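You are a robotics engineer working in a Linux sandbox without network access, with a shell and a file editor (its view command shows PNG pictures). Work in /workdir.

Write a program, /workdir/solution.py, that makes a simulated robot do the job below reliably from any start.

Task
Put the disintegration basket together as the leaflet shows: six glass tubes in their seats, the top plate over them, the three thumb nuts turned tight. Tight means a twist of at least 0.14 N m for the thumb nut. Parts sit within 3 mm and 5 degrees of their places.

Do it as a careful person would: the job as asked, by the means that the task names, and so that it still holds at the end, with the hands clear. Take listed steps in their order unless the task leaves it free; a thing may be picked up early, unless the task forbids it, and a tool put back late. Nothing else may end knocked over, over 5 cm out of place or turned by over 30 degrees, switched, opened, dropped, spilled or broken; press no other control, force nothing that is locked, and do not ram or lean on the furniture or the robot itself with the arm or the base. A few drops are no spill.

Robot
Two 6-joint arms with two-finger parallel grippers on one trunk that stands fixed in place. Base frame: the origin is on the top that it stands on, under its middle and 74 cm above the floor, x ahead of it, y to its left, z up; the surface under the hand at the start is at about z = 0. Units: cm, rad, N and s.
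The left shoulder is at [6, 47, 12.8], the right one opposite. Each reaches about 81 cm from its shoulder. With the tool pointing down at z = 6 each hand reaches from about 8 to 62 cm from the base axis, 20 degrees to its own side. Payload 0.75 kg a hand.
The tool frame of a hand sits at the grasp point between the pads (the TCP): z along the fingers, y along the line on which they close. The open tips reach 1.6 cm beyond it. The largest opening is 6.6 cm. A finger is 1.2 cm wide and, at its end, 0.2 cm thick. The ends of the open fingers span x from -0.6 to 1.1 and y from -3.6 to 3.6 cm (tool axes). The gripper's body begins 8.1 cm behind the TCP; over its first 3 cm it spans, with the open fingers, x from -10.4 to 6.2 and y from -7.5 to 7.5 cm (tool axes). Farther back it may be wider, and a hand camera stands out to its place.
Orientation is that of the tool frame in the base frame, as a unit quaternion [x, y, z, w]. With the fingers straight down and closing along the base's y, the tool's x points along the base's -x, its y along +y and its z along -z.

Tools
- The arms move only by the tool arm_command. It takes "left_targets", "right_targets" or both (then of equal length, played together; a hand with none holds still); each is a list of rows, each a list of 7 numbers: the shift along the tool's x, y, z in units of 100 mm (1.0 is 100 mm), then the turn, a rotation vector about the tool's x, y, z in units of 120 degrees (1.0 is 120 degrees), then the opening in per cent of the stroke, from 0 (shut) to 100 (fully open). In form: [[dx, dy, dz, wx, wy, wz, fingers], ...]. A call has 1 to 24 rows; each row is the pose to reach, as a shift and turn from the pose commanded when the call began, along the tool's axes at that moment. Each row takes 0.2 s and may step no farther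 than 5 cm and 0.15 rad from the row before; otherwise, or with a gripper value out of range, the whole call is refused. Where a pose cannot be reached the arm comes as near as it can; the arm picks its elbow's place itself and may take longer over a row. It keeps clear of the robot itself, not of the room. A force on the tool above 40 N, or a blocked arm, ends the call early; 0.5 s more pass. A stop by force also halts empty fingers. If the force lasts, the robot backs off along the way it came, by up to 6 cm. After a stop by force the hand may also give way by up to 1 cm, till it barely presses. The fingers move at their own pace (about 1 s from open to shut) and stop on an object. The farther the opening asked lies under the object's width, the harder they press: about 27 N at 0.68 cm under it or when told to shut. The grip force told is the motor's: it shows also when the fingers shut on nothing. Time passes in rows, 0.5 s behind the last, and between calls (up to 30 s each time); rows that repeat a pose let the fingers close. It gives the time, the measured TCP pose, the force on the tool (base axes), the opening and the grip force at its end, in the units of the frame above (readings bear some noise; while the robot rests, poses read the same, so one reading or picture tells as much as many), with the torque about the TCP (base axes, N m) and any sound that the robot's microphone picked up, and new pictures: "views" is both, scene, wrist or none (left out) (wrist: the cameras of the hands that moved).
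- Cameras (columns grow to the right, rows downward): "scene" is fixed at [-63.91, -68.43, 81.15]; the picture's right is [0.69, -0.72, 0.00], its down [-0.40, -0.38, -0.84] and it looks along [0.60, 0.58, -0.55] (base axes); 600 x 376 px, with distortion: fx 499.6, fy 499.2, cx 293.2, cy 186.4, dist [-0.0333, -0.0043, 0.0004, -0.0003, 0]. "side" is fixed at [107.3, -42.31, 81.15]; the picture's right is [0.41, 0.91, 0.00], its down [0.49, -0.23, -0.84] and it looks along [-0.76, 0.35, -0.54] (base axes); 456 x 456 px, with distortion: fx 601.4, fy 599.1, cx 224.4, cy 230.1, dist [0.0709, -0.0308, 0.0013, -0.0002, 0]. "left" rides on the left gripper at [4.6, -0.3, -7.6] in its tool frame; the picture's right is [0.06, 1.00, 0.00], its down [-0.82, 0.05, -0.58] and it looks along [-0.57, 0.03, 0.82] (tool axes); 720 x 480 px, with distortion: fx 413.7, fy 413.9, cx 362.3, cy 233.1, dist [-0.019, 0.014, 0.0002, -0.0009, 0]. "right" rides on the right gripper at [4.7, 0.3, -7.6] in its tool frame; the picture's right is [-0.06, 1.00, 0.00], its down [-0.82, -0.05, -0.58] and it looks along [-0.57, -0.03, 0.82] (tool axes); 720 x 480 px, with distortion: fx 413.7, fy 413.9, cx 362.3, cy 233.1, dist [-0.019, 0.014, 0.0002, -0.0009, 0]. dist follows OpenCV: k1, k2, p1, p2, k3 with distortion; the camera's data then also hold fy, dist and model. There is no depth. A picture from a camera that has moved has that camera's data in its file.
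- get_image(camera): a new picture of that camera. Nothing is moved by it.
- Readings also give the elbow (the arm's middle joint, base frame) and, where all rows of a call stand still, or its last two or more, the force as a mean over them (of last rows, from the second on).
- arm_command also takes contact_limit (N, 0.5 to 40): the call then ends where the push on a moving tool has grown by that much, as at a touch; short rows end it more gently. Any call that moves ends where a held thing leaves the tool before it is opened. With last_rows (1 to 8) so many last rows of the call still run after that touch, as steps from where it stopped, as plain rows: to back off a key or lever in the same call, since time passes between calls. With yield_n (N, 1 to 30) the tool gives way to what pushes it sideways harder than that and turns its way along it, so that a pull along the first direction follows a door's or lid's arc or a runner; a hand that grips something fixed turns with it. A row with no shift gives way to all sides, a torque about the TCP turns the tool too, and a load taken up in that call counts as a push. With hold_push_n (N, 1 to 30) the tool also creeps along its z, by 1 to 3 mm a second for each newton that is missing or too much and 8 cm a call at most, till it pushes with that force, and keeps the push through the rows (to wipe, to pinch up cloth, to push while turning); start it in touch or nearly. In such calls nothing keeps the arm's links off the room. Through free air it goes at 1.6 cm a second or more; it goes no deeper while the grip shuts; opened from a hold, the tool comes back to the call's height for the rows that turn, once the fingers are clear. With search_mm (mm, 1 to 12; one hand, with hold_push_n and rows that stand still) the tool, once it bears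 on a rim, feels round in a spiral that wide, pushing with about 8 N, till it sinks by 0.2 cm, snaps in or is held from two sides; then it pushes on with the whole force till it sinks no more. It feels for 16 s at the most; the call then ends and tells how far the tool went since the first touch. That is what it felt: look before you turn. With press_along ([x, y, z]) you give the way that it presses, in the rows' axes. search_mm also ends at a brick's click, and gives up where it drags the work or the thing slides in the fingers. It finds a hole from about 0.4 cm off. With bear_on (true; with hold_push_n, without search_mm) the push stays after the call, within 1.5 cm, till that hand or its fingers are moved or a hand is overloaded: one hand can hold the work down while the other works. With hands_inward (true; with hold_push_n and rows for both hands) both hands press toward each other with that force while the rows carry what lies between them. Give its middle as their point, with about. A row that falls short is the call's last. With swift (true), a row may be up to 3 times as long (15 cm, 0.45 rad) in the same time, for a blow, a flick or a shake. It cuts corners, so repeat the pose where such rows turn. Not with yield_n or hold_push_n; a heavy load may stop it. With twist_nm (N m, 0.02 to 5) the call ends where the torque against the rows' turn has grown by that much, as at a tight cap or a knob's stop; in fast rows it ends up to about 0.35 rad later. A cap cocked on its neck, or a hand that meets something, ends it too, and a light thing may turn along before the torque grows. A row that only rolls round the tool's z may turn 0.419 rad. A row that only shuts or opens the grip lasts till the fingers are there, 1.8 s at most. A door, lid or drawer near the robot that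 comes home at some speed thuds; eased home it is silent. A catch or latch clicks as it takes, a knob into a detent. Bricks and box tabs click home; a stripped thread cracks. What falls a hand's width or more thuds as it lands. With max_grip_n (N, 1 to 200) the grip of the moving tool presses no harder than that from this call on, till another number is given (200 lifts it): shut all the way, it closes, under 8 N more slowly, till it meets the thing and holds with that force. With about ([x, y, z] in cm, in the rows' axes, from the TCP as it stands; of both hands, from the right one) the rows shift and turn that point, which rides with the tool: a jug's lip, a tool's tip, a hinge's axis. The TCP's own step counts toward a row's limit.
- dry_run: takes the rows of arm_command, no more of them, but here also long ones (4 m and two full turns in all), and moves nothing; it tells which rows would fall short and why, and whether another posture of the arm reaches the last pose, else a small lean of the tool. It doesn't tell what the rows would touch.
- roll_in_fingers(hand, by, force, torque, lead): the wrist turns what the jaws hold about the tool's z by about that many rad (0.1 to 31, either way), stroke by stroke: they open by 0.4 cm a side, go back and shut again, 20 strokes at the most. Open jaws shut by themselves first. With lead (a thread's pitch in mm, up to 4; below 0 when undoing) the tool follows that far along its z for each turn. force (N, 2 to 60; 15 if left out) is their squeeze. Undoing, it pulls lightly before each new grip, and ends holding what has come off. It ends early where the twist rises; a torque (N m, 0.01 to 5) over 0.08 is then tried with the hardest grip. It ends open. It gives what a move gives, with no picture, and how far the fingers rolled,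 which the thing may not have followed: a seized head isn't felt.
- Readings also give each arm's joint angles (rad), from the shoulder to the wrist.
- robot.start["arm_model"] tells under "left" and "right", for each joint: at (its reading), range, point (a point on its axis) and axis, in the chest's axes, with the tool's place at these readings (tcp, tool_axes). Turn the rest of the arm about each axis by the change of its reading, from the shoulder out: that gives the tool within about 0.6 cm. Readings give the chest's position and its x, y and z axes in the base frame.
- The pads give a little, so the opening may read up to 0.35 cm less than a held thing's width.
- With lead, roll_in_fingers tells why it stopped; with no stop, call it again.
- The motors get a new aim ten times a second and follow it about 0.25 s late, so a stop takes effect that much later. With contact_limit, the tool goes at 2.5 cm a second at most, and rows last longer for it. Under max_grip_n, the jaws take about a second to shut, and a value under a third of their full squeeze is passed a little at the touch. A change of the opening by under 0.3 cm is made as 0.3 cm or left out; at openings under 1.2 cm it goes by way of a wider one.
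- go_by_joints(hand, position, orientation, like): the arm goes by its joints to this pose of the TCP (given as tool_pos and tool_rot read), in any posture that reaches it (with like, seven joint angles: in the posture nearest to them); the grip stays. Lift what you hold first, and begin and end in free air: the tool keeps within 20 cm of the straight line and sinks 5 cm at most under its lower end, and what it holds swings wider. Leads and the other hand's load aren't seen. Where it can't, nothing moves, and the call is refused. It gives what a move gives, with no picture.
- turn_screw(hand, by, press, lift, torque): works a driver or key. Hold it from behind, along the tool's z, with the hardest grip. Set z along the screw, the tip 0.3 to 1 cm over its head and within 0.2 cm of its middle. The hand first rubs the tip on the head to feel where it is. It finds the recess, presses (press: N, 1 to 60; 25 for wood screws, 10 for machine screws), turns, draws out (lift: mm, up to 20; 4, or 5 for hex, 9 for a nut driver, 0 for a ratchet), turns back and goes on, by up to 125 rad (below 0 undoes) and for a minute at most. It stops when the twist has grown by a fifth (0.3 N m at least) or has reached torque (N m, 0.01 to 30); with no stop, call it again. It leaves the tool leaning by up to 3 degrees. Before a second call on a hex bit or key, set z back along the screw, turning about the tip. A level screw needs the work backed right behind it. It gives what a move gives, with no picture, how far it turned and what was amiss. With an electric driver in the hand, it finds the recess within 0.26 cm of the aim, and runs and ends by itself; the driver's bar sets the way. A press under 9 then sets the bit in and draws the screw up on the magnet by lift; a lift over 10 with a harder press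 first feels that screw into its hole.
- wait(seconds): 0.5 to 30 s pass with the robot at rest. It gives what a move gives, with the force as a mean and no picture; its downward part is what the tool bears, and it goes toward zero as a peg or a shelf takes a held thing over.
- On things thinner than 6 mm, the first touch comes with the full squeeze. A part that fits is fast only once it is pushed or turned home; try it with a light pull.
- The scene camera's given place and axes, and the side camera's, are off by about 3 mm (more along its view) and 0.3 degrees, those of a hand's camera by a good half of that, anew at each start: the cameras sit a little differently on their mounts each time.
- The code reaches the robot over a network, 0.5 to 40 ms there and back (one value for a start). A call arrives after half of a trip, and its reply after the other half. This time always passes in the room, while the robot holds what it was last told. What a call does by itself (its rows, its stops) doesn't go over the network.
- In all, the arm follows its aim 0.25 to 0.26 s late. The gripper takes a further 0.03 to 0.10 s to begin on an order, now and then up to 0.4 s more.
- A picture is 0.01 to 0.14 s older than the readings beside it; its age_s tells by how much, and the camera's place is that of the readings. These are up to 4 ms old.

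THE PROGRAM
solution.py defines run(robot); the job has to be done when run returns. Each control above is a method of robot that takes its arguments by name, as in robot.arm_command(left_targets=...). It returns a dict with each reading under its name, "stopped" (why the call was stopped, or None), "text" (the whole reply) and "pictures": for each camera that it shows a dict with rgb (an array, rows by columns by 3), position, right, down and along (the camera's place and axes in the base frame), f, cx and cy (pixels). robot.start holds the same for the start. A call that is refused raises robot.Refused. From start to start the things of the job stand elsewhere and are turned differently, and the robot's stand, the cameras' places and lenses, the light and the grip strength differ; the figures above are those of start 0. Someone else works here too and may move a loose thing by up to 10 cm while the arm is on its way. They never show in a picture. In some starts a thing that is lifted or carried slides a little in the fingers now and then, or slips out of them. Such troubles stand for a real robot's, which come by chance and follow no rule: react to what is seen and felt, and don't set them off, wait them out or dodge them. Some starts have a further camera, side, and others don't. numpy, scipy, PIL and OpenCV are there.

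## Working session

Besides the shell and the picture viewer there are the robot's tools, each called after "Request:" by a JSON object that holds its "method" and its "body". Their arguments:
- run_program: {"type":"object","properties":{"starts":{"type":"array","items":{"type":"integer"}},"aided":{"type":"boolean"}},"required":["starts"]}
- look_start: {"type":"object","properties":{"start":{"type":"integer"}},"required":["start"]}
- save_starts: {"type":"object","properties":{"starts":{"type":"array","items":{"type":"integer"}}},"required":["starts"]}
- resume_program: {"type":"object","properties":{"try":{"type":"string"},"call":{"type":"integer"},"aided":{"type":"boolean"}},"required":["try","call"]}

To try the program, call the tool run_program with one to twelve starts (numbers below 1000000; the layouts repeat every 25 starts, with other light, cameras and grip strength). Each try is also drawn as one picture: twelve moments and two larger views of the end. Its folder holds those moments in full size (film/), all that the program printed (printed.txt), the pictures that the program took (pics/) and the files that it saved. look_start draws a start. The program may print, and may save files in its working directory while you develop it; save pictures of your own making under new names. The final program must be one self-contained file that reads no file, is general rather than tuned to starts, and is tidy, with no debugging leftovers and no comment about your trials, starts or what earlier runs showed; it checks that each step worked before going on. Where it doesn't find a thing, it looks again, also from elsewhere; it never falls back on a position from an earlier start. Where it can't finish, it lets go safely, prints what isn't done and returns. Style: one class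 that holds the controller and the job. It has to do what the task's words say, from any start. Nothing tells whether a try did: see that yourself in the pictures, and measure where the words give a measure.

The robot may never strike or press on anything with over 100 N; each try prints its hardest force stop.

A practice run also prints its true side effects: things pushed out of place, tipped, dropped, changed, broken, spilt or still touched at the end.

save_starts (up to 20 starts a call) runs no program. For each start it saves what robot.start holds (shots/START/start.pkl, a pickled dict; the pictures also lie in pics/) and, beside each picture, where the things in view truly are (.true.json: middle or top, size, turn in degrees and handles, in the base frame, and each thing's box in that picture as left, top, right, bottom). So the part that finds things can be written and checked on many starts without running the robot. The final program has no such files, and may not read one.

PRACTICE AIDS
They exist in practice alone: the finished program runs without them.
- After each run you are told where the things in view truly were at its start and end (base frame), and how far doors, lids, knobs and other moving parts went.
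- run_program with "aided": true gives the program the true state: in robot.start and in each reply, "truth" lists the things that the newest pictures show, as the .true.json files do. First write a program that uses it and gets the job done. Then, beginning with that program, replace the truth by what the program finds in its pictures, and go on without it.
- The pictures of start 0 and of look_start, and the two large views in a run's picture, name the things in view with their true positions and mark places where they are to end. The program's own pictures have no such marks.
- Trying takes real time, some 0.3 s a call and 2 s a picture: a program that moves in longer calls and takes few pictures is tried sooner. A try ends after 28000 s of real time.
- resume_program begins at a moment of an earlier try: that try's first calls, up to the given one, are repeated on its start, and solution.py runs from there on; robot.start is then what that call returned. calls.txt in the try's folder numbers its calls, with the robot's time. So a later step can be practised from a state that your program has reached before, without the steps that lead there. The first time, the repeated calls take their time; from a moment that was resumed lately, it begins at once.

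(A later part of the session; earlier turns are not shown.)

```bash
cd /workdir && cat src/p8*.py src/p4z*.py; cat dev/e23.py; cat dev/trace_.py
```

```text
    # ----------------------------------------------------------------------------- the steps

    def reach_excess(self, spot):
        """How much farther the spot lies than both arms reach with ease."""
        return max(norm((spot - self.shoulder(hand))[:2]) for hand in HANDS) - 50

    def centre_basket(self):
        """Bring the basket to where both arms reach all of it."""
        basket = self.basket
        here = basket.pose[:3, 3]
        solids = self.things(basket)
        spots = [np.array([x, y, here[2]]) for x in np.arange(15, 25) for y in np.arange(-4, 4.1, 0.5)]
        for spot in sorted(spots, key=lambda p: max(self.reach_excess(p), 0) + 0.1 * norm(p - here) + 0.15 * abs(p[0] - 18)):
            way = [shifted(basket.pose, share * (spot - here)) for share in np.linspace(0, 1, 9)]
            rooms = [distances(apply(T, PART_SKIN['basket']), solids).min() for T in way]
            if rooms[-1] > 1.2 and min(rooms) >= min(rooms[0] - 0.1, 0.6):
                return self.park(self.shift_basket(way[-1]))
        raise Trouble('there is no room for the basket')

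    def insert_tube(self, tube, grip):
        """Take a standing tube to a free seat."""
        hand, basket = grip.hand, self.basket
        self.park(other_hand(hand))
        self.take(tube, grip, 2 * TUBE_R - 0.14)
        closing = heading(tube.held[1, :3])
        place = self.mate(hand, [
            Record(seat=k, offset=flat_pose(*polar(a, SEAT_RING, SEAT_FLOOR), a - closing + half),
                   cost=-0.3 * norm((seat_pose(basket, k)[:3, 3] - self.shoulder(hand))[:2]))
            for k, a in enumerate(SEAT_ANGLES) if k not in basket.filled for half in (0, np.pi)], 9.4, FRAME_TOP - SEAT_FLOOR, 0)
        self.forget(tube)
        basket.filled.add(place.seat)
        view = self.look(hand)
        self.relocate(basket, view)
        if tube_in_seat(view, basket, place.seat) < 0.5:
            basket.filled.remove(place.seat)
            raise Trouble('a tube does not stand in its seat')

    def stand_tube(self, tube):
        """Look closely at a lying tube and stand it on the table."""
        middle = apply(tube.pose, TUBE_L / 2 * Z)
        hand = self.nearer_hand(middle)
        self.park(other_hand(hand))
        side = np.sign(self.shoulder(hand)[1])
        views = [view for swing, pitch in ((0, 0.1), (0.6, -0.45)) if (view := self.observe(hand, middle, 20, swing * side, pitch))]
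        if views:
            self.relocate(tube, views[0])
            tube.pose = fit_model(views, tube.pose, tube_edges, (9, 6, 4, 3), (0.15, 0.15, 0.001, 1, 1, 1)).pose
        grips = [grip for way in (1, -1) for grip in tipping_grips(
            tube, way * Z, TUBE_L / 2 + way * np.array([0.3, 1.5, 2.7]), (0.8, 0.45), (3.9, 3.2))]
        self.take(tube, self.best(hand, grips), 2 * TUBE_R - 0.14)
        self.set_down(hand)
        tube.pose = pose(None, self.surface(apply(tube.pose, TUBE_L / 2 * Z)))

    def standing_grips(self, tube):
        grips = upright_grips(tube.pose @ pose(None, TUBE_L * Z), 1.5, np.radians(np.arange(0, 360, 15)), (3.9, 3.3))
        return self.ranked(self.nearer_hand(tube.pose[:3, 3]), grips)

    def next_tube(self):
        tubes = self.loose('tube')
        lying = [tube for tube in tubes if tube.pose[2, 2] < 0.9]
        on_frame = [tube for tube in lying if distances(tube_axis(tube.pose), part_solids(self.basket)).min() < TUBE_R + 0.3]
        standing = [(grip, tube) for tube in tubes if tube.pose[2, 2] >= 0.9 for grip in self.standing_grips(tube)[:1]]
        if on_frame:
            self.stand_tube(on_frame[0])
        elif self.reach_excess(self.basket.pose[:3, 3]) > 1.5:
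            self.centre_basket()
        elif standing:
            grip, tube = min(standing, key=lambda pair: pair[0].cost)
            self.insert_tube(tube, grip)
        elif lying:
            self.stand_tube(lying[self.random.integers(len(lying))])
        else:
            raise Trouble('a tube was not found')

    def put_plate_on(self):
        if not self.loose('plate'):
            raise Trouble('the top plate was not found')
        plate = self.loose('plate')[0]
        hand = self.nearer_hand(plate.pose[:3, 3])
        self.park(other_hand(hand))
        grips = upright_grips(plate.pose @ pose(None, STEM_TOP * Z), 2.2, np.radians(np.arange(0, 360, 15)), [3.2])
        self.take(plate, self.best(hand, grips), 2 * STEM_R - 0.13)
        self.mate(hand, [Record(offset=flat_pose(0, 0, SHOULDER, a), cost=0) for a in POST_ANGLES - np.pi / 2], 2.3, POST_TOP - SHOULDER, 0)
        self.forget(plate)
        self.basket.capped = True
        self.relocate(self.basket, self.look(hand))

    def next_nut(self):
        """Look closely at a nut; put it on a stud if it is upright, or else give it a quarter turn."""
        if not self.loose('nut'):
            raise Trouble('a nut was not found')
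        nut = max(self.loose('nut'), key=lambda nut: nut.merit)
        spot = self.surface(apply(nut.pose, 0.8 * Z))
        hand = self.nearer_hand(spot)
        self.park(other_hand(hand))
        side, views, fit = -np.sign(self.shoulder(hand)[1]), [], None
        for swing, pitch in ((0, 0), (1.3, 0), (-0.6, -0.4)):
            if view := self.observe(hand, spot + 0.6 * Z, 16, swing * side, pitch, 0.35):
                views.append(view)
                fit = fit_nut(views, spot, nut.expected)
                if fit and fit.pose[2, 2] > 0.9 and fit.score > 0.88:
                    break
        if fit is None:
            self.blanks.append(spot)
            return self.forget(nut)
        nut.pose, nut.merit = fit.pose, 9
        if nut.pose[2, 2] > 0.9:
            return self.put_nut_on(hand, nut)
        ups = [polar(a) for a in np.radians(np.arange(0, 360, 20))] if nut.pose[2, 2] < -0.9 else [Z]
        grips = [grip for up in ups for grip in tipping_grips(nut, up, [0.8], (0.45, 0.25), (3.4, 2.8))]
        self.take(nut, self.best(hand, grips), 2 * NUT_R - 0.14)
        self.set_down(hand)
        nut.expected = nut.pose[:3, 2]

    def put_nut_on(self, hand, nut):
        basket = self.basket
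        grips = upright_grips(nut.pose @ pose(None, NUT_H * Z), 0.9, np.radians(np.arange(0, 360, 15)), (3.4, 2.8), 0.2)
        self.take(nut, self.best(hand, grips), 2 * NUT_R - 0.14)
        facing = heading(-nut.held[0, :3])
        place = self.mate(hand, [
            Record(stud=k, offset=flat_pose(*polar(a, POST_RING, TUBE_TOP), a + np.pi + aside - facing), cost=abs(aside))
            for k, a in enumerate(POST_ANGLES) if k not in basket.nuts for aside in (0, 0.5, -0.5)], 1.7, POST_TOP - TUBE_TOP, 0.45)
        self.forget(nut)
        basket.nuts.add(place.stud)
        view = self.look(hand)
        self.relocate(basket, view)
        if nut_on_stud(view, basket, place.stud).score < 0.6:
            raise Trouble('a nut does not sit on its stud')

    def next_step(self):
        basket = self.basket
        if len(basket.filled) < 6:
            self.next_tube()
        elif not basket.capped:
            self.put_plate_on()
        elif basket.nuts - basket.tight:
            self.tighten(min(basket.nuts - basket.tight))
        else:
            self.next_nut()

    def recover(self):
        """Put down what the hands hold, and take them out of the way."""
        for hand, arm in self.arms.items():
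            if arm.load and abs(arm.opening - arm.load.width) < 0.25:
                with suppress(Trouble):
                    self.move(hand, shifted(self.tool(hand), 1.5 * Z))
                    self.set_down(hand)
            with suppress(Trouble):
                if arm.load or self.room(hand, [arm.q], self.skin(hand), self.obstacles(hand)) < 0.5:
                    self.let_go(hand)
        for hand in HANDS:
            with suppress(Trouble):
                self.park(hand)

    def assemble(self):
        for attempt in range(12):
            try:
                if self.basket is None:
                    for hand in HANDS:
                        self.travel(hand, self.home(hand), STROKE)
                    self.calibrate()
                self.survey(attempt > 0)
                while len(self.basket.tight) < 3:
                    self.next_step()
                for hand in HANDS:
                    self.park(hand)
                return
            except Trouble as trouble:
                print('Looking again:', trouble)
                self.recover()


def run(robot):
    BasketJob(robot).assemble()


# -------------------------------------------------------------------------------------- grips
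# A grip holds the tool's pose, the way back from it to where the hand waits, the opening, and a cost.

def upright_grips(top, depth, yaws, openings, across=PAD_X):
    """Grips along the axis of a round thing, with the fingertips at this depth under its top."""
    return [Record(pose=top @ pose(downward(yaw)) @ pose(None, (-across, 0, depth - TIP)), back=(depth + 2.2) * top[:3, 2],
                   opening=opening, cost=0.3 * (openings[0] - opening)) for yaw in yaws for opening in openings]


def tipping_grips(part, up, centres, insets, openings):
    """Slanting grips with which the part can be stood so that its level direction up points upward."""
    T, skin = part.pose, PART_SKIN[part.kind]
    way = T[:3, :3] @ up
    level = unit(np.cross(Z, way))
    grips = []
    for tilt, roll, side, centre, inset in itertools.product(np.radians(np.arange(12, 63, 7)), (0, 0.3, -0.3), (1, -1), centres, insets):
        y = side * turn(roll * way) @ level
        z = side * np.cos(tilt) * np.cross(y, way) - np.sin(tilt) * way
        tool = pose(np.c_[np.cross(y, z), y, z], apply(T, centre * Z)) @ pose(None, (-PAD_X, 0, inset - TIP))
        hand = hand_points(openings[0])
        spare = (apply(inv(T) @ tool, hand[:, :3]) @ up - (skin @ up).min() - hand[:, 3]).min()
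        cost = 2 * abs(roll) + (insets[0] - inset) - 3 * min(spare, 0.5) + 5 * max(0.7 - tilt, 0)
        grips += [Record(pose=tool, back=-4.0 * z, opening=opening, up=up, cost=cost + 0.3 * (openings[0] - opening))
                  for opening in openings if spare > 0]
    return grips
from trace_ import *
class J(Job):
    def sink(s,h,goal,point,depth):
        a=s.arms[h]; res={}; m=np.array((1,0,0,0,1,1)); off0=inv(s.basket.pose)@goal@a.load.held
        for k in range(54):
            var=k%3
            if k and k%3==0:
                v=s.look(h); BasketJob.see_load(s,v); BasketJob.relocate(s,s.basket,v); goal=s.basket.pose@off0@inv(a.load.held); point=a.load.held[:3,3]
            n=s.robot.n
            if var==0:
                for t in range(8):
                    steps,ways=s.joint_steps(h,goal,point)
                    if norm(ways[0]+ways[4])<.04+.005*t: break
                    s.follow(h,[a.q+steps*m])
                a.aim,keep=a.aim,np.where(np.arange(6)==1,a.aim,s.resting_aim(h,a.q)); s.send(h,[keep]*2)
            else:
                for t,g in enumerate((1,.7,.5,.4,.4,.4,.4)):
                    steps,ways=s.joint_steps(h,goal,point)
                    if norm(ways[0]+ways[4])<.04+.01*t and t>1: break
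                    s.send(h,[a.aim+g*steps*m]*2)
            steps,ways=s.joint_steps(h,goal,point); pre=(ways[0]+ways[4])[:2]; q=a.q.copy()
            level,angle=apply(goal,point)[2],a.q[1]+steps[1]; rate=-steps[1]/ways[1,2]
            for down in (.35,.6):
                end=np.where(np.arange(6)==1,s.resting_aim(h,np.r_[a.q[0],angle+down*rate,a.q[2:]])+DEAD_BAND,a.aim)
                if var==2:
                    w=np.eye(6)[4]*.006; b=end-np.eye(6)[1]*.012
                    s.send(h,[b+(end-b)*i/8+w*(-1)**i for i in range(8)]+[end]*2)
                else: s.send(h,[end]*2)
                sunk=level-apply(s.tool(h),point)[2]
                if sunk>.3: break
            res.setdefault(var,[]).append(sunk)
            s.log('  V',var,'calls',s.robot.n-n,'pre',pre,'dq',(a.q-q)*1000,'sunk %.2f'%sunk,'off',(apply(s.tool(h),point)-apply(goal,point))[:2])
            s.move(h,shifted(s.tool(h),(max(sunk,0)+.7)*Z)); s.settle(h,shifted(goal,.5*Z),.2,point)
        for var,r in res.items(): print(var,np.array(r),(np.array(r)>.25).mean())
        raise Stop()
def run(robot): go(robot,cls=J)
"""dev wrapper: logs steps, keeps view records and checkpoints"""
from main import *
from harness import *
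import main,re,os,time,traceback,sys,glob
np.set_printoptions(precision=2,suppress=True,linewidth=200)
class Stop(BaseException): pass
class Job(BasketJob):
    steps=0
    def log(s,*a):
        with open('trace.txt','a') as f: print(f'[{s.robot.n+s.robot.base} {s.robot.clock:.0f}s]',*a,file=f)
    def look(s,h):
        v=super().look(h); v.n=s.robot.n+s.robot.base
        a=s.arms[h]; m=Record(**{k:x for k,x in vars(v).items() if k!='rgb'}); m.truth=s.robot.truth; m.load=a.load and Record(**vars(a.load))
        m.basket=s.basket and pickle.loads(pickle.dumps(s.basket))
        with open('views.pkl','ab') as f: pickle.dump(m,f)
        return v
    def near(s,name,p):
        T=[t for t in s.robot.truth or [] if name in t['name'] and 'holder' not in t['name']]
        if not T: return ''
        t=min(T,key=lambda t:norm(t['centre']-p)); return f"err {p-t['centre']} t{t['tilt']}"
    def centre(s,kind,T): return apply(T,{'tube':TUBE_L/2,'nut':.6,'plate':2.33,'basket':4.575}[kind]*Z)
    def relocate(s,part,view,*a,**k):
        b=part.pose
        try: f=super().relocate(part,view,*a,**k)
        except Trouble: s.log('  relocate FAILED',part.kind,b[:3,3]); raise
        s.log('  see',part.kind,part.pose[:3,3],'d',difference(part.pose,b)[2:]*(57,1,1,1),'%.2f/%d'%(f.score,f.count),s.near({'basket':'frame'}.get(part.kind,part.kind),s.centre(part.kind,part.pose))); return f
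    def see_load(s,view):
        l=s.arms[view.hand].load; f=super().see_load(view)
        s.log('  held',l.kind,l.held[:3,3],l.held[:3,2],'%.2f'%f.score,s.near(l.kind,s.centre(l.kind,f.pose))); return f
    def survey(s,*a):
        s.log('survey'); super().survey(*a)
        s.log('  found',len(s.boards),[(p.kind[0],*np.round(s.centre(p.kind,p.pose),1).tolist(),float(round(getattr(p,"merit",p.pose[2,2]),2))) for p in s.parts])
    def move(s,h,goal,step=1.0,**o):
        super().move(h,goal,step,**o)
        if o.get('learn') is False: s.log('  press lag',(s.tool(h)-goal)[:3,3],'F',s.arms[h].force)
    def sink(s,h,goal,point,depth):
        n=s.robot.n; q=s.arms[h].q; r=super().sink(h,goal,point,depth)
        s.log('  SUNK %.2f/%.2f'%(r,depth),'calls',s.robot.n-n,'off',(apply(s.tool(h),point)-apply(goal,point))[:2],'F',s.arms[h].force); return r
    def grip(s,h,w,**o):
        r=super().grip(h,w,**o); s.log('  grip',h,'%.2f'%w,'->',r,s.tool(h)[:3,3]); return r
    def next_step(s):
        s.steps+=1; pickle.dump(({k:v for k,v in s.__dict__.items() if k!='robot'},{}),open(f'ck_{s.robot.n+s.robot.base}.pkl','wb'))
        b=s.basket; s.log('STEP',s.steps,sorted(b.filled),b.capped,b.nuts,b.tight,'cpu %.0f'%time.process_time())
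        if s.until and s.until(s): raise Stop()
        try: super().next_step()
        except Trouble as t:
            s.log('TROUBLE',t,[f'{f.name}:{f.lineno}' for f in traceback.extract_tb(t.__traceback__) if 'main' in f.filename][1:]); s.troubles+=1
            if s.troubles>s.most: raise Stop()
            raise
for name in ('take','set_down','mate','shift_basket','stand_tube','tighten','recover'):
    if hasattr(BasketJob,name):
        def f(s,*a,_n=name,**k):
            s.log(' '+_n,*[x.kind for x in a if hasattr(x,'kind')],*['z %s o %.1f c %.1f'%(x.pose[:3,2],x.opening,x.cost) for x in a if hasattr(x,'back')]); return getattr(BasketJob,_n)(s,*a,**k)
        setattr(Job,name,f)
def go(robot,until=None,most=3,ck=None,cls=Job,first=None):
    R=Proxy(robot); R.base=0; t0=time.time(); cls.until=staticmethod(until) if until else None; cls.most=most; cls.troubles=0
    try:
        if ck:
            j,_=restore(cls,R,ck); j.troubles=0; R.base=int(re.findall(r'ck_(\d+)',ck)[0])
            if first: first(j); raise Stop()
            try:
                while len(j.basket.tight)<3: j.next_step()
                for h in HANDS: j.park(h)
                raise Stop()
            except Trouble: j.recover()
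        else: j=cls(R)
        j.assemble()
    except Stop: pass
    b=j.basket
    print('END',b and (len(b.filled),b.capped,b.nuts,b.tight),'troubles',j.troubles,'calls',R.n,'sim %.0f real %.0f cpu %.0f'%(R.clock,time.time()-t0,time.process_time()))
```

```bash
cd /workdir && cat src/p1*.py; grep -h "^.* V" runs/024_start13/trace.txt | head -60
```

```text
"""Assemble a disintegration basket: six glass tubes, the top plate, three thumb nuts.

The arms' readings are off by several degrees, so the program first calibrates each arm on
pictures of the basket frame. Every part is then located with a hand camera by fitting its known
shape to the picture's edges, measured again in the fingers, and checked once it is in place.
Lengths are in cm, angles in rad; poses are 4 x 4 matrices in the base frame.
"""
import itertools
from contextlib import suppress
from types import SimpleNamespace as Record

import cv2
import numpy as np
from numpy.linalg import inv, norm
from scipy.optimize import least_squares
from scipy.spatial.transform import Rotation

HANDS = ('left', 'right')
X, Y, Z = np.eye(3)

# The parts. Frame and top plate share their pattern; z counts from a part's underside.
DISC_R, SEAT_RING, POST_RING = 4.6, 2.88, 3.95
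SEAT_ANGLES = np.radians(np.arange(0, 360, 60))
POST_ANGLES = np.radians([90, 210, 330])
FRAME_TOP, SEAT_EDGE, SEAT_FLOOR, SEAT_R = 1.18, 1.06, 0.4, 1.26
POST_R, STUD_R, SHOULDER, POST_TOP = 0.395, 0.24, 7.55, 9.15
PLATE_TOP, HOLE_R, EYE_R, STEM_R, STEM_TOP = 0.6, 1.285, 0.28, 0.595, 4.66
TUBE_R, BORE_R, TUBE_L, TUBE_TOP, TINT_R, BAND = 1.24, 1.05, 7.75, 8.15, 1.1, 0.28
NUT_R, NUT_H, FACE_R, COLLAR_R, COLLAR_H, THREAD_R, MOUTH_R = 0.98, 1.2, 0.9, 0.6, 0.4, 0.25, 0.33
PLATE_HOLDER, TUBE_HOLDER, BOARD_TOP = (19.0, 12.8), (17.0, 12.0), 0.8
PEGS, PEG_R, PEG_TOP = np.array([(x, y, 0) for x in (-5.8, 0, 5.8) for y in (-2.15, 3.45)]), 0.9, 2.0

# The arms' servos, per joint: half the friction dead band, and the sag per N m of gravity load.
DEAD_BAND = np.array([3.0, 13.0, 4.5, 2.0, 2.5, 2.5]) * 1e-3
SAG = np.array([0.0, 2.7, 2.5, 15.0, 5.0, 0.0]) * 1e-3
JOINTS = [0, 1, 3, 4, 5, 6]
TIP, PAD_X, STROKE = 1.6, 0.35, 6.6


# ---------------------------------------------------------------------------------- geometry

def pose(rotation=None, position=(0, 0, 0)):
    T = np.eye(4)
    if rotation is not None:
        T[:3, :3] = rotation
    T[:3, 3] = position
    return T


def turn(vector):
    return cv2.Rodrigues(np.asarray(vector, float))[0]


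def turn_vector(rotation):
    return Rotation.from_matrix(rotation).as_rotvec()


def nudge(step):
    """The pose of a small motion given as rotation vector and shift."""
    return pose(turn(step[:3]), step[3:])


def flat_pose(x, y, z, yaw=0.0):
    return pose(turn(yaw * Z), (x, y, z))


def shifted(T, shift):
    return pose(T[:3, :3], T[:3, 3] + shift)


def apply(T, points):
    return np.asarray(points) @ T[:3, :3].T + T[:3, 3]


def difference(A, B):
    """Rotation vector and shift, in base axes, that take pose B to pose A."""
    return np.r_[turn_vector(A[:3, :3] @ B[:3, :3].T), A[:3, 3] - B[:3, 3]]


def blend(A, B, share):
    step = share * difference(B, A)
    return pose(turn(step[:3]) @ A[:3, :3], A[:3, 3] + step[3:])


def unit(v):
    return v / (norm(v, axis=-1, keepdims=True) + 1e-12)


def polar(angle, radius=1.0, z=0.0):
    return np.array([radius * np.cos(angle), radius * np.sin(angle), z])


def heading(v):
    return np.arctan2(v[1], v[0])


def wrap(angle, period=2 * np.pi):
    return (angle + period / 2) % period - period / 2


def nearest_rotation(matrix):
    u, _, v = np.linalg.svd(matrix)
    return u @ v


def align(a, b):
    """The least rotation that takes direction a to direction b."""
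    axis = np.cross(a, b)
    if norm(axis) < 1e-9:
        return np.eye(3) if a @ b > 0 else turn(np.pi * unit(np.cross(a, (0.6, 0.8, 0.0))))
    return turn(unit(axis) * np.arctan2(norm(axis), a @ b))


def axis_pose(position, axis):
    return pose(align(Z, unit(np.asarray(axis, float))), position)


def downward(yaw, pitch=0.0):
    """Tool axes with the fingers down and the camera facing yaw; pitch swings the fingers back."""
    return turn(yaw * Z) @ np.diag([-1.0, 1.0, -1.0]) @ turn(pitch * Y)


# -------------------------------------------------------------------------------- kinematics

def make_chain(model, chest):
    axes = unit(np.array(model['axis'], float)[JOINTS])
    tool = pose(nearest_rotation(np.array(model['tool_axes']).T), np.add(model['tcp'], chest))
    points = np.array(model['point'])[JOINTS] + chest
    return Record(axes=axes, points=points, tool=tool, at=np.array(model['at'])[JOINTS],
                  limits=np.array(model['range'])[JOINTS], wrist=apply(inv(tool), points[4]),
                  upper=norm(points[2] - points[1]), fore=norm(points[4] - points[2]))


def forward(chain, q):
    """The tool's pose, and the direction and a point of each joint's axis."""
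    R, t = np.eye(3), np.zeros(3)
    axes, points = np.empty((6, 3)), np.empty((6, 3))
    for j, angle in enumerate(q - chain.at):
        axes[j], points[j] = R @ chain.axes[j], R @ chain.points[j] + t
        R = R @ turn(chain.axes[j] * angle)
        t = points[j] - R @ chain.points[j]
    return pose(R, t) @ chain.tool, axes, points


def jacobian(T, axes, points):
    return np.vstack([axes.T, np.cross(axes, T[:3, 3] - points).T])


def inverse(chain, goal, seed):
    """Joint angles near seed that give the pose, or None."""
    q = np.array(seed, float)
    for _ in range(30):
        T, axes, points = forward(chain, q)
        J = jacobian(T, axes, points)
        step = np.linalg.solve(J.T @ J + 1e-6 * np.eye(6), J.T @ difference(goal, T))
        size = np.abs(step).max()
        q += step * min(1.0, 0.5 / max(size, 1e-9))
        if size < 1e-5:
            return q if norm(difference(goal, T)) < 0.01 else None
    return None


def angle_about(axis, a, b):
    """The turn about axis that takes direction a nearest to direction b."""
    return np.arctan2(np.cross(a, b) @ axis, a @ b - (a @ axis) * (b @ axis))


def reach_angles(chain, wrist):
    """Heading and rise of the upper arm, and the elbow's bend, that put the wrist there; None if too far."""
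    way = wrist - chain.points[1]
    a, b, d = chain.upper, chain.fore, norm(way)
    if not 8 < d < a + b:
        return None
    rise = np.arcsin(way[2] / d) + np.arccos((a * a + d * d - b * b) / (2 * a * d))
    return np.array([heading(way), -rise, np.arccos((d * d - a * a - b * b) / (2 * a * b))])


def posture(chain, goal):
    """Joint angles, good to a few mrad, that give the pose with the elbow up and the wrist bent down."""
    angles = reach_angles(chain, apply(goal, chain.wrist))
    if angles is None:
        return None
    change = (angles - reach_angles(chain, chain.points[4])) * (chain.axes[0, 2], 1, 1)
    q = np.r_[wrap(chain.at[:3] + change), 0, 0, 0]
    T, axes, _ = forward(chain, q)
    q[3] = angle_about(axes[3], np.cross(axes[4], T[:3, 2]), goal[:3, 2])
    q[4] = np.arccos(np.clip(T[:3, 2] @ goal[:3, 2], -1, 1))
    bent = turn(q[3] * axes[3]) @ turn(q[4] * axes[4])
    q[5] = angle_about(bent @ axes[5], bent @ T[:3, 0], goal[:3, 0])
    return q


def gravity_load(chain, q):
    """A rough figure for the torque that the arm's own weight puts on each joint."""
    T, axes, p = forward(chain, q)
    masses = ((0.3 * p[1] + 0.7 * p[2], 0.8, 1), ((p[2] + p[4]) / 2, 0.7, 2), ((p[4] + T[:3, 3]) / 2, 0.9, 4))
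    load = np.zeros(6)
    for centre, mass, last in masses:
        load[:last + 1] += mass * (np.cross(centre - p, -0.0981 * Z) * axes).sum(1)[:last + 1]
    return load

[116 156s]   V 0 calls 6 pre [0.   0.05] dq [-1.3   7.34 -3.6   2.25  6.27  0.  ] sunk 0.00 off [-0.02  0.03]
[121 161s]   V 1 calls 4 pre [ 0.05 -0.02] dq [-0.78 14.81 -1.06  0.48 -6.55  1.  ] sunk -0.00 off [ 0.03 -0.17]
[127 170s]   V 2 calls 4 pre [0.03 0.  ] dq [-1.31  5.83  3.89  2.26 -7.53 -2.  ] sunk 0.01 off [ 0.01 -0.1 ]
[136 177s]   V 0 calls 7 pre [ 0.09 -0.01] dq [-0.19 18.58 -2.09 -0.07 -0.38 -1.  ] sunk -0.01 off [-0.07 -0.04]
[145 186s]   V 1 calls 6 pre [0.02 0.01] dq [ -0.41  10.03  13.8   -3.14 -16.7    2.  ] sunk 0.24 off [ 0.1  -0.03]
[151 194s]   V 2 calls 4 pre [-0.02  0.05] dq [  0.64  18.04 -12.75   0.21   3.29   3.  ] sunk -0.04 off [ 0.04 -0.29]
[162 204s]   V 0 calls 6 pre [ 0.05 -0.07] dq [ 0.41 -0.93  8.84  2.14  0.32 -3.  ] sunk -0.03 off [-0.19  0.27]
[175 216s]   V 1 calls 9 pre [ 0.07 -0.03] dq [-0.35  9.38 -3.09 -0.08  2.14 -0.  ] sunk -0.02 off [-0.04  0.01]
[185 229s]   V 2 calls 7 pre [-0.01  0.01] dq [-0.27  7.99  1.39 -0.11  0.96  3.  ] sunk 0.02 off [0.01 0.06]
[194 237s]   V 0 calls 6 pre [ 0.03 -0.01] dq [-0.3  14.68 -0.33 -1.39 -0.15 -0.  ] sunk 0.02 off [0.03 0.02]
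[202 244s]   V 1 calls 6 pre [-0.05  0.01] dq [-0.71 21.18 -0.05 -0.27 -3.64 -1.  ] sunk 0.39 off [ 0.09 -0.01]
[211 256s]   V 2 calls 8 pre [-0.03  0.04] dq [-0.14 15.26  2.27  3.9   0.3   0.  ] sunk -0.04 off [-0.08 -0.01]
[218 262s]   V 0 calls 5 pre [-0.07  0.09] dq [  0.12  31.26   7.49   0.06 -12.68   2.  ] sunk 0.57 off [ 0.07 -0.11]
[224 268s]   V 1 calls 4 pre [-0.01  0.02] dq [-1.24 21.66  5.19  0.3  -4.66 -2.  ] sunk 0.63 off [0.03 0.14]
[230 277s]   V 2 calls 4 pre [-0.03  0.01] dq [ 2.41 12.24 -5.39  1.49  5.52  2.  ] sunk -0.06 off [-0.14 -0.05]
[237 282s]   V 0 calls 5 pre [ 0.02 -0.03] dq [-1.02 15.51 -0.13 -0.39  0.14  0.  ] sunk -0.06 off [0.04 0.04]
[246 291s]   V 1 calls 7 pre [0.08 0.03] dq [ -0.39  11.94   4.27  -2.14 -12.73  -0.  ] sunk -0.02 off [ 0.06 -0.24]
[257 304s]   V 2 calls 9 pre [0.08 0.03] dq [ 4.29  9.04  0.98 -3.51 -2.67  9.  ] sunk -0.01 off [-0.2 -0.1]
[266 312s]   V 0 calls 6 pre [-0.02  0.1 ] dq [-0.53 29.18 -0.73 -1.4  -4.95 -0.  ] sunk 0.62 off [ 0.09 -0.09]
[277 323s]   V 1 calls 8 pre [-0.07  0.11] dq [-1.46 20.13  0.26  2.2   0.65 -1.  ] sunk 0.42 off [0.05 0.02]
[283 332s]   V 2 calls 4 pre [0.02 0.01] dq [ 0.78  6.77  4.   -1.72  1.11 -5.  ] sunk -0.06 off [-0.04  0.11]
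[296 343s]   V 0 calls 7 pre [ 0.01 -0.06] dq [ 0.12 13.33  1.3  -1.93 -2.52  2.  ] sunk 0.44 off [0.02 0.13]
[304 351s]   V 1 calls 6 pre [-0.04  0.02] dq [-1.33 16.32 -6.61  5.46  2.41 -4.  ] sunk -0.04 off [-0.01 -0.14]
[309 359s]   V 2 calls 4 pre [-0.03  0.04] dq [-0.15 17.64 -5.72 -2.05 -1.57  4.  ] sunk -0.07 off [ 0.14 -0.21]
[323 371s]   V 0 calls 11 pre [-0.1   0.12] dq [-0.16 22.35 -3.94  0.91 -3.51  0.  ] sunk -0.07 off [ 0.14 -0.32]
[331 379s]   V 1 calls 5 pre [-0.01 -0.05] dq [-2.35  9.27 -0.44 -0.14  4.49 -5.  ] sunk -0.04 off [0.1  0.18]
[343 393s]   V 2 calls 9 pre [ 0.13 -0.08] dq [ -0.01   4.61   4.03  -2.    -4.27 -10.  ] sunk -0.05 off [-0.07  0.07]
[352 401s]   V 0 calls 5 pre [0.   0.17] dq [ 0.21 13.37 -0.72  0.07 -9.31  3.  ] sunk -0.03 off [ 0.06 -0.44]
[359 408s]   V 1 calls 4 pre [-0.   -0.05] dq [-1.46 10.33 -3.31  1.45  7.07 -4.  ] sunk -0.03 off [0.01 0.16]
[365 416s]   V 2 calls 4 pre [-0.01 -0.  ] dq [ 1.32 16.23 -8.57  2.47  3.88 -6.  ] sunk -0.03 off [-0.09 -0.15]
[376 426s]   V 0 calls 7 pre [ 0.05 -0.01] dq [-1.23 13.92  0.41 -2.06  2.42  0.  ] sunk 0.06 off [0.04 0.14]
[382 432s]   V 1 calls 4 pre [-0.04 -0.05] dq [  0.29   9.3   15.08  -1.9  -15.12   2.  ] sunk 0.28 off [0.06 0.1 ]
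[394 446s]   V 2 calls 9 pre [-0.05  0.1 ] dq [  1.03  12.73 -10.46   0.64   3.25   2.  ] sunk -0.05 off [ 0.03 -0.3 ]
[406 456s]   V 0 calls 8 pre [-0.08  0.11] dq [-0.06 19.95 -6.75 -0.02  7.74 -2.  ] sunk 0.41 off [0.05 0.02]
[416 466s]   V 1 calls 8 pre [-0.   -0.09] dq [ -0.9   14.37  -0.06   1.66 -11.26   2.  ] sunk -0.01 off [ 0.09 -0.21]
[424 477s]   V 2 calls 7 pre [-0.04 -0.01] dq [-0.21 33.31 -1.05 -2.1  -2.08 -2.  ] sunk 0.40 off [0.1  0.05]
[433 485s]   V 0 calls 6 pre [ 0.02 -0.15] dq [-0.38  3.87  2.34 -0.14 -1.16 -0.  ] sunk -0.01 off [-0.    0.18]
[440 491s]   V 1 calls 4 pre [-0.04  0.01] dq [-0.32 15.06 -0.04 -3.12 -6.57 -0.  ] sunk 0.31 off [ 0.16 -0.08]
[446 500s]   V 2 calls 4 pre [-0.01  0.01] dq [ 0.02  3.07 10.28  0.02 -7.28 -6.  ] sunk -0.02 off [-0.    0.05]
[457 510s]   V 0 calls 8 pre [-0.01 -0.04] dq [-0.48 16.36 -2.3  -0.19 -4.8   0.  ] sunk 0.07 off [ 0.08 -0.12]
[469 521s]   V 1 calls 9 pre [0.06 0.09] dq [ 0.56  7.89 -1.35  0.23  4.13 -0.  ] sunk -0.04 off [-0.12 -0.03]
[480 535s]   V 2 calls 8 pre [-0.06 -0.08] dq [ 1.32 20.09  3.98  0.09 -4.45  4.  ] sunk 0.38 off [-0.03  0.13]
[494 547s]   V 0 calls 11 pre [-0.03 -0.02] dq [-0.45 25.71 -2.23 -0.16 -3.03  0.  ] sunk 0.56 off [0.06 0.02]
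[501 554s]   V 1 calls 5 pre [0.04 0.01] dq [-1.33  6.6   5.97 -0.5  -4.83  0.  ] sunk 0.07 off [0.03 0.06]
[508 564s]   V 2 calls 5 pre [ 0.01 -0.05] dq [-0.8  13.79  3.94 -0.3  -8.95 -7.  ] sunk 0.32 off [ 0.05 -0.01]
[514 569s]   V 0 calls 3 pre [-0.09  0.12] dq [ -1.19  23.58   6.71   2.93 -10.53   2.  ] sunk 0.74 off [ 0.07 -0.06]
[523 578s]   V 1 calls 7 pre [-0.05 -0.01] dq [-0.01  7.69  9.13  0.   -9.23  0.  ] sunk 0.23 off [0.04 0.06]
[534 591s]   V 2 calls 9 pre [ 0.08 -0.03] dq [ 2.64 15.36 -6.33 -2.52 -2.97  2.  ] sunk -0.04 off [-0.08 -0.24]
[545 601s]   V 0 calls 7 pre [ 0.04 -0.  ] dq [ -0.56  12.38 -12.43   0.53  13.45   0.  ] sunk -0.03 off [-0.03  0.04]
[552 607s]   V 1 calls 5 pre [-0.05 -0.04] dq [  0.44   7.67  11.94  -1.83 -10.37   2.  ] sunk 0.29 off [0.05 0.15]
[562 620s]   V 2 calls 7 pre [ 0.08 -0.01] dq [-1.63  0.82 -0.61  4.12  4.04 -0.  ] sunk -0.03 off [-0.13  0.09]
[575 631s]   V 0 calls 9 pre [-0.    0.02] dq [-0.68 10.01  2.26 -1.25 -3.31  2.  ] sunk 0.21 off [0.06 0.01]
[583 639s]   V 1 calls 7 pre [-0.03  0.08] dq [ -0.04  26.84 -11.05  -0.02   3.03  -2.  ] sunk -0.03 off [ 0.09 -0.28]
[593 652s]   V 2 calls 7 pre [-0.02 -0.08] dq [-2.85 11.9  -0.71  5.43 -6.72 -4.  ] sunk 0.00 off [ 0.08 -0.12]
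```

```bash
cd /workdir && cat src/p2*.py && grep -n "^def " src/p3*.py src/p4_*.py
```

```text
# ------------------------------------------------------------------------------------- space
# A solid is a row: the inverse of its pose (12 numbers), its half sizes, and 1 if it is round about z.

def block(T, low, high, round_=False):
    low, high = np.asarray(low, float), np.asarray(high, float)
    return np.r_[inv(T @ pose(None, (low + high) / 2))[:3].ravel(), (high - low) / 2, round_]


def cylinder(T, radius, low, high):
    return block(T, (-radius, -radius, low), (radius, radius, high), True)


def rod(a, b, radius):
    return cylinder(axis_pose(a, np.subtract(b, a)), radius, -radius / 2, norm(np.subtract(b, a)) + radius / 2)


def distances(points, solids):
    """The signed distance from each point to the nearest solid."""
    nearest = np.full(len(points), 99.0)
    low, high = points.min(0), points.max(0)
    for solid in solids:
        M, half = solid[:12].reshape(3, 4), solid[12:15]
        centre = -M[:, 3] @ M[:, :3]
        if (np.maximum(low - centre, centre - high) - np.abs(M[:, :3].T) @ half).max() > 6:
            continue
        p = np.abs(points @ M[:, :3].T + M[:, 3])
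        gaps = np.c_[np.hypot(p[:, 0], p[:, 1]) - half[0], p[:, 2] - half[2]] if solid[15] else p - half
        outside = np.maximum(gaps, 0)
        nearest = np.minimum(nearest, np.sqrt((outside * outside).sum(1)) + np.minimum(gaps.max(1), 0))
    return nearest


def box_surface(low, high, spacing):
    grid = np.array(list(itertools.product(*(np.linspace(a, b, int((b - a) / spacing) + 2) for a, b in zip(low, high)))))
    return grid[(np.isclose(grid, low) | np.isclose(grid, high)).any(1)]


def cylinder_surface(radius, low, high, spacing=1.2):
    return np.array([polar(a, radius, z) for z in np.linspace(low, high, int((high - low) / spacing) + 2)
                     for a in np.linspace(0, 2 * np.pi, max(6, int(6.3 * radius / spacing)), endpoint=False)])


# The hand in tool axes. A finger is a row of sections (z, least and most x, inner and outer y).
FINGER_SECTIONS = np.array([(TIP, -0.15, 0.85, 0.0, 0.25), (-2.0, -1.5, 1.65, 0.3, 1.7), (-4.0, -2.8, 2.6, 0.45, 2.7),
                            (-5.5, -2.9, 2.8, 0.6, 2.8), (-7.5, -2.1, 2.1, 0.6, 2.8)])
HAND_BLOCKS = (((-3.2, -7.5, -11), (2.6, 7.5, -7.4)), ((2.6, -1.2, -10), (6.2, 1.2, -7.2)),
               ((-12, -2.6, -14), (-3.2, 2.6, -8.6)), ((-4, -4, -23), (4, 4, -11)))


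def finger_points(sections):
    """Points round one finger, its pad at y = 0."""
    return np.array([(x, y, z) for z, x0, x1, y0, y1 in sections for x in (x0, (x0 + x1) / 2, x1) for y in (y0, y1)])


FINE_SECTIONS = np.array([np.interp([-TIP, -1.1, -0.6, 0.0, 0.7, 1.4, 2.1, 3.0, 4.0, 5.5, 7.4], -FINGER_SECTIONS[:, 0], column)
                          for column in FINGER_SECTIONS.T]).T
FINGER_HULL, FINGER_SKIN = finger_points(FINGER_SECTIONS), finger_points(FINE_SECTIONS)
BODY_SKIN = np.vstack([box_surface(low, high, 2.4) for low, high in HAND_BLOCKS])


def hand_points(opening):
    """Points on the hand in tool axes; the fourth column is the room that each of them needs."""
    fingers = np.vstack([(FINGER_SKIN + (0, opening / 2, 0)) * (1, side, 1) for side in (-1, 1)])
    return np.vstack([np.c_[fingers, 0.12 + 0.08 * (TIP - fingers[:, 2])], np.c_[BODY_SKIN, np.full(len(BODY_SKIN), 1.0)]])


def arm_solids(chain, q, opening):
    T, _, points = forward(chain, q)
    fingers = [block(T, (x0, -y1 - opening / 2, b[0]), (x1, y1 + opening / 2, a[0]))
               for a, b in zip(FINE_SECTIONS, FINE_SECTIONS[1:]) for _, x0, x1, _, y1 in [(a + b) / 2]]
    return (fingers + [block(T, low, high) for low, high in HAND_BLOCKS]
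            + [rod(points[1], points[2], 6.0), rod(points[2], points[4], 4.0)])


TABLE = block(pose(), (-200, -200, -20), (200, 200, 0))
MAST = [cylinder(pose(), 5.5, 0, 12.5), rod((0, 0, 11), (-16, 0, 55), 3.0)]
LEAFLET_WIDTH, LEAFLET_LENGTH, LEAFLET_LEAN = 42.0, 30.5, np.radians(30)


def leaflet_face(foot):
    """The pose of the leaflet's face (z up along it) from that of the middle of its lower edge."""
    return foot @ pose(turn(LEAFLET_LEAN * Y))


def leaflet_solids(foot, width=LEAFLET_WIDTH):
    return [block(leaflet_face(foot), (-0.3, -width / 2, 0), (12, width / 2, LEAFLET_LENGTH))]


def seat_pose(basket, seat):
    return basket.pose @ pose(None, polar(SEAT_ANGLES[seat], SEAT_RING, SEAT_FLOOR))


def stud_pose(basket, stud):
    """The pose of a nut that is screwed home on this stud."""
    return basket.pose @ pose(None, polar(POST_ANGLES[stud], POST_RING, SHOULDER + PLATE_TOP))


def part_solids(part):
    T = part.pose
    if part.kind == 'tube':
        return [cylinder(T, TUBE_R, 0, TUBE_L)]
    if part.kind == 'nut':
        return [cylinder(T, NUT_R, 0, NUT_H)]
    if part.kind == 'plate':
        return [cylinder(T, DISC_R, 0, PLATE_TOP), cylinder(T, STEM_R, 0, STEM_TOP)]
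    posts = [T @ pose(None, polar(a, POST_RING)) for a in POST_ANGLES]
    solids = [cylinder(T, DISC_R, 0, FRAME_TOP)] + [cylinder(P, *post) for P in posts for post in ((POST_R, 0, SHOULDER), (STUD_R, 0, POST_TOP))]
    solids += [cylinder(seat_pose(part, seat), TUBE_R, 0, TUBE_L) for seat in part.filled]
    solids += [cylinder(stud_pose(part, stud), NUT_R, 0, NUT_H + 0.5 * (stud not in part.tight)) for stud in part.nuts]
    return solids + (part_solids(Record(kind='plate', pose=shifted(T, SHOULDER * Z))) if part.capped else [])


PART_SKIN = {'tube': cylinder_surface(TUBE_R, 0, TUBE_L),
             'nut': np.vstack([cylinder_surface(COLLAR_R, 0, 0.1, 0.5), cylinder_surface(NUT_R, COLLAR_H, NUT_H, 0.5)]),
             'plate': np.vstack([cylinder_surface(r, 0, PLATE_TOP, 0.9) for r in (DISC_R, 3.0, 1.5)]),
             'basket': np.vstack([cylinder_surface(r, 0, FRAME_TOP) for r in (DISC_R, 2.5)]
                                 + [cylinder_surface(POST_R, 2, POST_TOP, 2.0) + polar(a, POST_RING) for a in POST_ANGLES])}
src/p3_vision.py:4:def make_view(picture):
src/p3_vision.py:13:def blur(image, sigma):
src/p3_vision.py:17:def layers(view):
src/p3_vision.py:24:def to_pixels(view, points):
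src/p3_vision.py:35:def project(view, points):
src/p3_vision.py:39:def rays(view, pixels):
src/p3_vision.py:45:def on_level(view, pixels, z):
src/p3_vision.py:52:def sample(image, pixels, outside=None):
src/p3_vision.py:62:def finger_mask(view):
src/p3_vision.py:74:def prepared(view):
src/p3_vision.py:81:def beside(view, load):
src/p3_vision.py:95:def rim_edges(centre, radius, count, polarity=0, group=0):
src/p3_vision.py:101:def side_edges(centre, radius, low, high, count, eye, polarity=0, group=0):
src/p3_vision.py:113:def behind(points, eye, centre, radius, low, high):
src/p3_vision.py:123:def near_side(E, eye):
src/p3_vision.py:128:def mouth_edges(centre, eye, count, group=0):
src/p3_vision.py:137:def frame_edges(eye, filled=()):
src/p3_vision.py:152:def plate_edges(eye):
src/p3_vision.py:161:def basket_edges(eye, basket):
src/p3_vision.py:180:def end_arc(z, radius, way, eye, count, polarity=0, group=0):
src/p3_vision.py:188:def tube_edges(eye):
src/p3_vision.py:200:def nut_edges(eye):
src/p3_vision.py:218:def knurl_edges(eye):
src/p3_vision.py:225:def model_of(part):
src/p3_vision.py:232:def edges_in_picture(view, M, E):
src/p3_vision.py:242:def edge_strength(view, pixels, normals, polarity, offsets):
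src/p3_vision.py:256:def search_edges(view, pixels, normals, polarity, reach):
src/p3_vision.py:268:def visible_edges(view, T, model):
src/p3_vision.py:282:def fit_model(views, T, model, reaches=(6, 4, 3, 2, 2), slack=FREE):
src/p3_vision.py:315:def edge_field(image, seen, floor):
src/p3_vision.py:322:def slide_model(views, T, model, shifts):
src/p3_vision.py:338:def locate(view, starts, model, shifts, slack):
src/p3_vision.py:345:def square_grid(half, step):
src/p3_vision.py:350:def around(point, half):
src/p3_vision.py:354:def straight_edges(a, b, count, outward, polarity=0, group=0):
src/p3_vision.py:360:def see_fingertips(views):
src/p4_finding.py:8:def grid_points(area, step, z=0.0):
src/p4_finding.py:13:def top_down(view, z, area, step):
src/p4_finding.py:20:def steepness(view, points):
src/p4_finding.py:26:def mosaic(views, z, area, step, measure):
src/p4_finding.py:37:def match_edges(field, E, step):
src/p4_finding.py:49:def ring_mean(image, inner, outer, step):
src/p4_finding.py:55:def peaks(merits, area, step, spacing, least, most):
src/p4_finding.py:64:def turned_edges(E, yaw):
src/p4_finding.py:68:def find_leaflet(views, step=0.2):
src/p4_finding.py:86:def blueness(image, seen):
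src/p4_finding.py:91:def roughness(image, _):
src/p4_finding.py:95:def rectangle_edges(length, width):
src/p4_finding.py:100:def find_holders(views, step=0.2):
src/p4_finding.py:119:def nut_candidates(views, area, step=0.125):
src/p4_finding.py:127:def find_disc(view, kind, area, z=0.0, step=0.125):
src/p4_finding.py:145:def tube_candidates(view, area, step=0.125):
src/p4_finding.py:164:def best_views(views, T, model, most):
src/p4_finding.py:173:def fit_together(views, T, model, reaches, slack):
src/p4_finding.py:182:def tube_axis(T, count=7):
src/p4_finding.py:186:def find_tubes(views, area, barred=()):
src/p4_finding.py:214:def collar_glint(views, T):
src/p4_finding.py:227:def fit_nut(views, spot, expected=None, reach=1.0):
src/p4_finding.py:251:def tube_in_seat(view, basket, seat):
src/p4_finding.py:258:def nut_on_stud(view, basket, stud):
```

```bash
cd /workdir && sed -n '/^def basket_edges/,/^def [a-z_]*(/p;/^def nut_edges/,/^def [a-z_]*(/p;/^def model_of/,/^def [a-z_]*(/p;/^def locate/,/^def [a-z_]*(/p;/^def beside/,/^def [a-z_]*(/p' src/p3*.py src/p4_*.py; sed -n '/^def tube_in_seat/,$p' src/p4_*.py; cat dev/harness.py | head -70
```

```text
def beside(view, load):
    """The view without what the part in the hand hides."""
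    mask = np.ones(view.rgb.shape[:2], np.float32)
    holes = [cylinder_surface(BORE_R, 0.3, 0.3, 0.4) + polar(a, SEAT_RING) for a in SEAT_ANGLES if load.kind == 'plate']
    for k, points in enumerate([PART_SKIN[load.kind]] + holes):
        pixels = project(view, apply(view.tool @ load.held, points))
        cv2.fillConvexPoly(mask, cv2.convexHull(np.rint(pixels).astype(np.int32)), min(k, 1))
    return Record(**{**vars(prepared(view)), 'free': view.free * cv2.erode(mask, np.ones((7, 7))), 'slopes': {}})


# ------------------------------------------------------------------------------- edge models
# An edge model is an array with a row per point: position, outward normal, tangent, polarity
# (1: brighter outside, 2: greener outside, 3: either; negative: inside; 0: any change) and the number of its group.

def rim_edges(centre, radius, count, polarity=0, group=0):
def basket_edges(eye, basket):
    """The edges of the basket as far as it is put together; what shows of the frame under the plate is group 4."""
    if not basket.capped:
        return frame_edges(eye, basket.filled)
    E = plate_edges(eye - SHOULDER * Z)
    E[:, 2] += SHOULDER
    under = frame_edges(eye)
    outer = (under[:, :2] @ unit(eye[:2]) > 0.5 * norm(under[:, :2], axis=1)) & np.isin(under[:, 10], (0, 2))
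    under = under[outer & ~behind(under, eye, 0 * Z, DISC_R + 0.1, SHOULDER, TUBE_TOP)]
    under[:, 10] = 4
    E = np.vstack([E[E[:, 10] != 2], under])
    for stud, post in enumerate(polar(a, POST_RING) for a in POST_ANGLES):
        radius, top = (NUT_R + 0.1, POST_TOP + 0.7) if stud in basket.nuts else (STUD_R + 0.1, POST_TOP)
        E = E[~behind(E, eye, post, radius, TUBE_TOP - 0.1, top)]
        if stud not in basket.nuts:
            E = np.vstack([E, side_edges(post, STUD_R, TUBE_TOP + 0.3, POST_TOP - 0.15, 5, eye, 0, 2)])
    return E


def end_arc(z, radius, way, eye, count, polarity=0, group=0):
def nut_edges(eye):
    """Groups: 0 the rim of a face, 1 the hole, 2 the collar, 3 the knurled sides."""
    steep = unit(eye - NUT_H / 2 * Z)[2]
    hole = rim_edges(NUT_H * Z, THREAD_R, 16, norm(eye) > 13, 1) if steep > 0 else rim_edges(0 * Z, MOUTH_R, 16, 1, 1)
    collar = rim_edges(0 * Z, COLLAR_R, 30, 0, 2)
    if steep > 0.62:
        return np.vstack([rim_edges(NUT_H * Z, FACE_R, 36, 0, 0), hole])
    if steep < -0.62:
        face = rim_edges(COLLAR_H * Z, FACE_R, 36, 0, 0)
        return np.vstack([face[~behind(face, eye, 0 * Z, COLLAR_R, 0, COLLAR_H - 0.01)], hole, collar[near_side(collar, eye) > 0.6]])
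    faces = np.vstack([rim_edges(z * Z, NUT_R, 36, 0, 0) for z in (COLLAR_H, NUT_H)])
    collar = np.vstack([collar[near_side(collar, eye) > 0.3], side_edges(0 * Z, COLLAR_R, 0.06, 0.3, 3, eye, 0, 2)])
    faces = faces[(near_side(faces, eye) > 0.3) & ~behind(faces, eye, 0 * Z, COLLAR_R, 0, COLLAR_H - 0.01)]
    rows = [faces, collar[~behind(collar, eye, 0 * Z, NUT_R + 0.05, COLLAR_H, NUT_H)],
            side_edges(0 * Z, NUT_R, COLLAR_H + 0.1, NUT_H - 0.1, 6, eye, 0, 3)]
    return np.vstack(rows + [hole] * bool(abs(steep) > 0.3))


def knurl_edges(eye):
def model_of(part):
    models = {'tube': tube_edges, 'nut': nut_edges, 'plate': plate_edges, 'basket': lambda eye: basket_edges(eye, part)}
    return models[part.kind]


# ------------------------------------------------------------------------------ edge fitting

def edges_in_picture(view, M, E):
def locate(view, starts, model, shifts, slack):
    """Search for the model at these shifts from each of the start poses, and fit it at the best."""
    merits = np.array([slide_model([view], T, model, shifts) for T in starts])
    k, n = np.unravel_index(merits.argmax(), merits.shape)
    return fit_model([view], shifted(starts[k], shifts[n]), model, (6, 4, 3, 2, 2), slack)


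def square_grid(half, step):
def tube_in_seat(view, basket, seat):
    """How clearly the view shows the mouth of a tube that stands in this seat, from 0 to 1."""
    top = seat_pose(basket, seat) @ pose(None, TUBE_L * Z)
    fit = locate(view, [top], lambda eye: mouth_edges(0 * Z, eye, 40), square_grid(0.2, 0.05), (0.01, 0.01, 0.001, 0.2, 0.2, 0.2))
    return fit.score * (fit.count > 30 and norm(difference(fit.pose, top)[3:]) < 0.45)


def nut_on_stud(view, basket, stud):
    """The fit of a nut on this stud, at any height of its thread."""
    return locate(view, [stud_pose(basket, stud)], nut_edges, np.outer(np.arange(0, 0.7, 0.05), Z), (0.02, 0.02, 0.001, 0.03, 0.03, 0.2))
import pickle, time, os
import numpy as np
class Proxy:
    """logs every call; pictures are not kept (they lie in pics/)"""
    def __init__(s,robot,name='log.pkl'):
        s.r=robot; s.start=robot.start; s.Refused=robot.Refused; s.n=0; s.f=open(name,'wb'); s.truth=robot.start.get('truth'); s.t0=time.time(); s.clock=0
        s.put(('start',{},s.slim(robot.start)))
    def slim(s,r):
        r=dict(r)
        if 'pictures' in r: r['pictures']={c:{k:v for k,v in p.items() if k!='rgb'} for c,p in r['pictures'].items()}
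        return r
    def put(s,x): pickle.dump(x,s.f); s.f.flush()
    def __getattr__(s,name):
        def call(**k):
            try: r=getattr(s.r,name)(**k)
            except s.Refused as e:
                s.put((name,k,dict(refused=str(e)))); raise
            s.n+=1; s.put((name,k,s.slim(r))); s.clock=r.get('clock',s.clock)
            if r.get('truth'): s.truth=r['truth']
            return r
        return call
def load(f):
    out=[]
    with open(f,'rb') as h:
        while True:
            try: out.append(pickle.load(h))
            except EOFError: return out
def slimview(v):
    import copy
    v=copy.copy(v)
    for a in ('layers','free','slopes'):
        if hasattr(v,a): delattr(v,a)
    return v
def save(j,R,tag,**extra):
    d={k:v for k,v in j.__dict__.items() if k!='robot'}
    pickle.dump((d,extra),open(f'ck_{tag}.pkl','wb')); print('checkpoint',tag,'call',R.n)
def restore(cls,R,path):
    j=cls.__new__(cls); d,extra=pickle.load(open(path,'rb')); j.__dict__.update(d); j.robot=R
    return j,extra
def overlay(v,T,model,im=None):
    import main,cv2
    im=v.rgb[:,:,::-1].copy() if im is None else im
    M,E,px,n=main.visible_edges(main.prepared(v),T,model)
    if len(E):
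        off,ok=main.search_edges(v,px,n,E[:,9],3)
        for p,g in zip(px,ok&(abs(off)<1+.5*(abs(E[:,9])>1))): im[int(round(p[1])),int(round(p[0]))]=(0,255,0) if g else (0,0,255)
    return im
def pack(v):
    import cv2
    v=slimview(v); v.png=cv2.imencode('.png',v.rgb)[1]; del v.rgb; return v
def unpack(v):
    import cv2
    if not hasattr(v,'rgb'): v.rgb=cv2.imdecode(v.png,1)
    return v
def true_pose(t):
    """pose of a part from its truth record (axis direction unknown for tilted ones)"""
    import main
    c=np.array(t['centre']); h={'basket tube':3.9,'thumb nut':.6,'basket top plate':2.35,'basket frame':4.6}[t['name']]
    R=main.turn(np.radians(t['yaw'])*main.Z)
    return main.pose(R,c-h*main.Z)
def true_foot(L):
    import main
    t=[t for t in L if 'leaf' in t['name']][0]; y=np.radians(t['yaw']+90); c=np.array(t['centre'])*(1,1,0)
    return main.flat_pose(*(c-9.65*main.polar(y)),y)
DATA={s:f'/workdir/runs/017_start{s}' for s in (0,6,15,17)}; DATA.update({s:f'/workdir/runs/018_start{s}' for s in (1,4,10,14,21,22,23,24)})
def views(s,tags=('cal','survey')):
    V=pickle.load(open(DATA[s]+'/views.pkl','rb'))
    return [unpack(v) for v in V if (v.tag if isinstance(v.tag,str) else v.tag[0]) in tags]
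def shift(s):
    import lay
```

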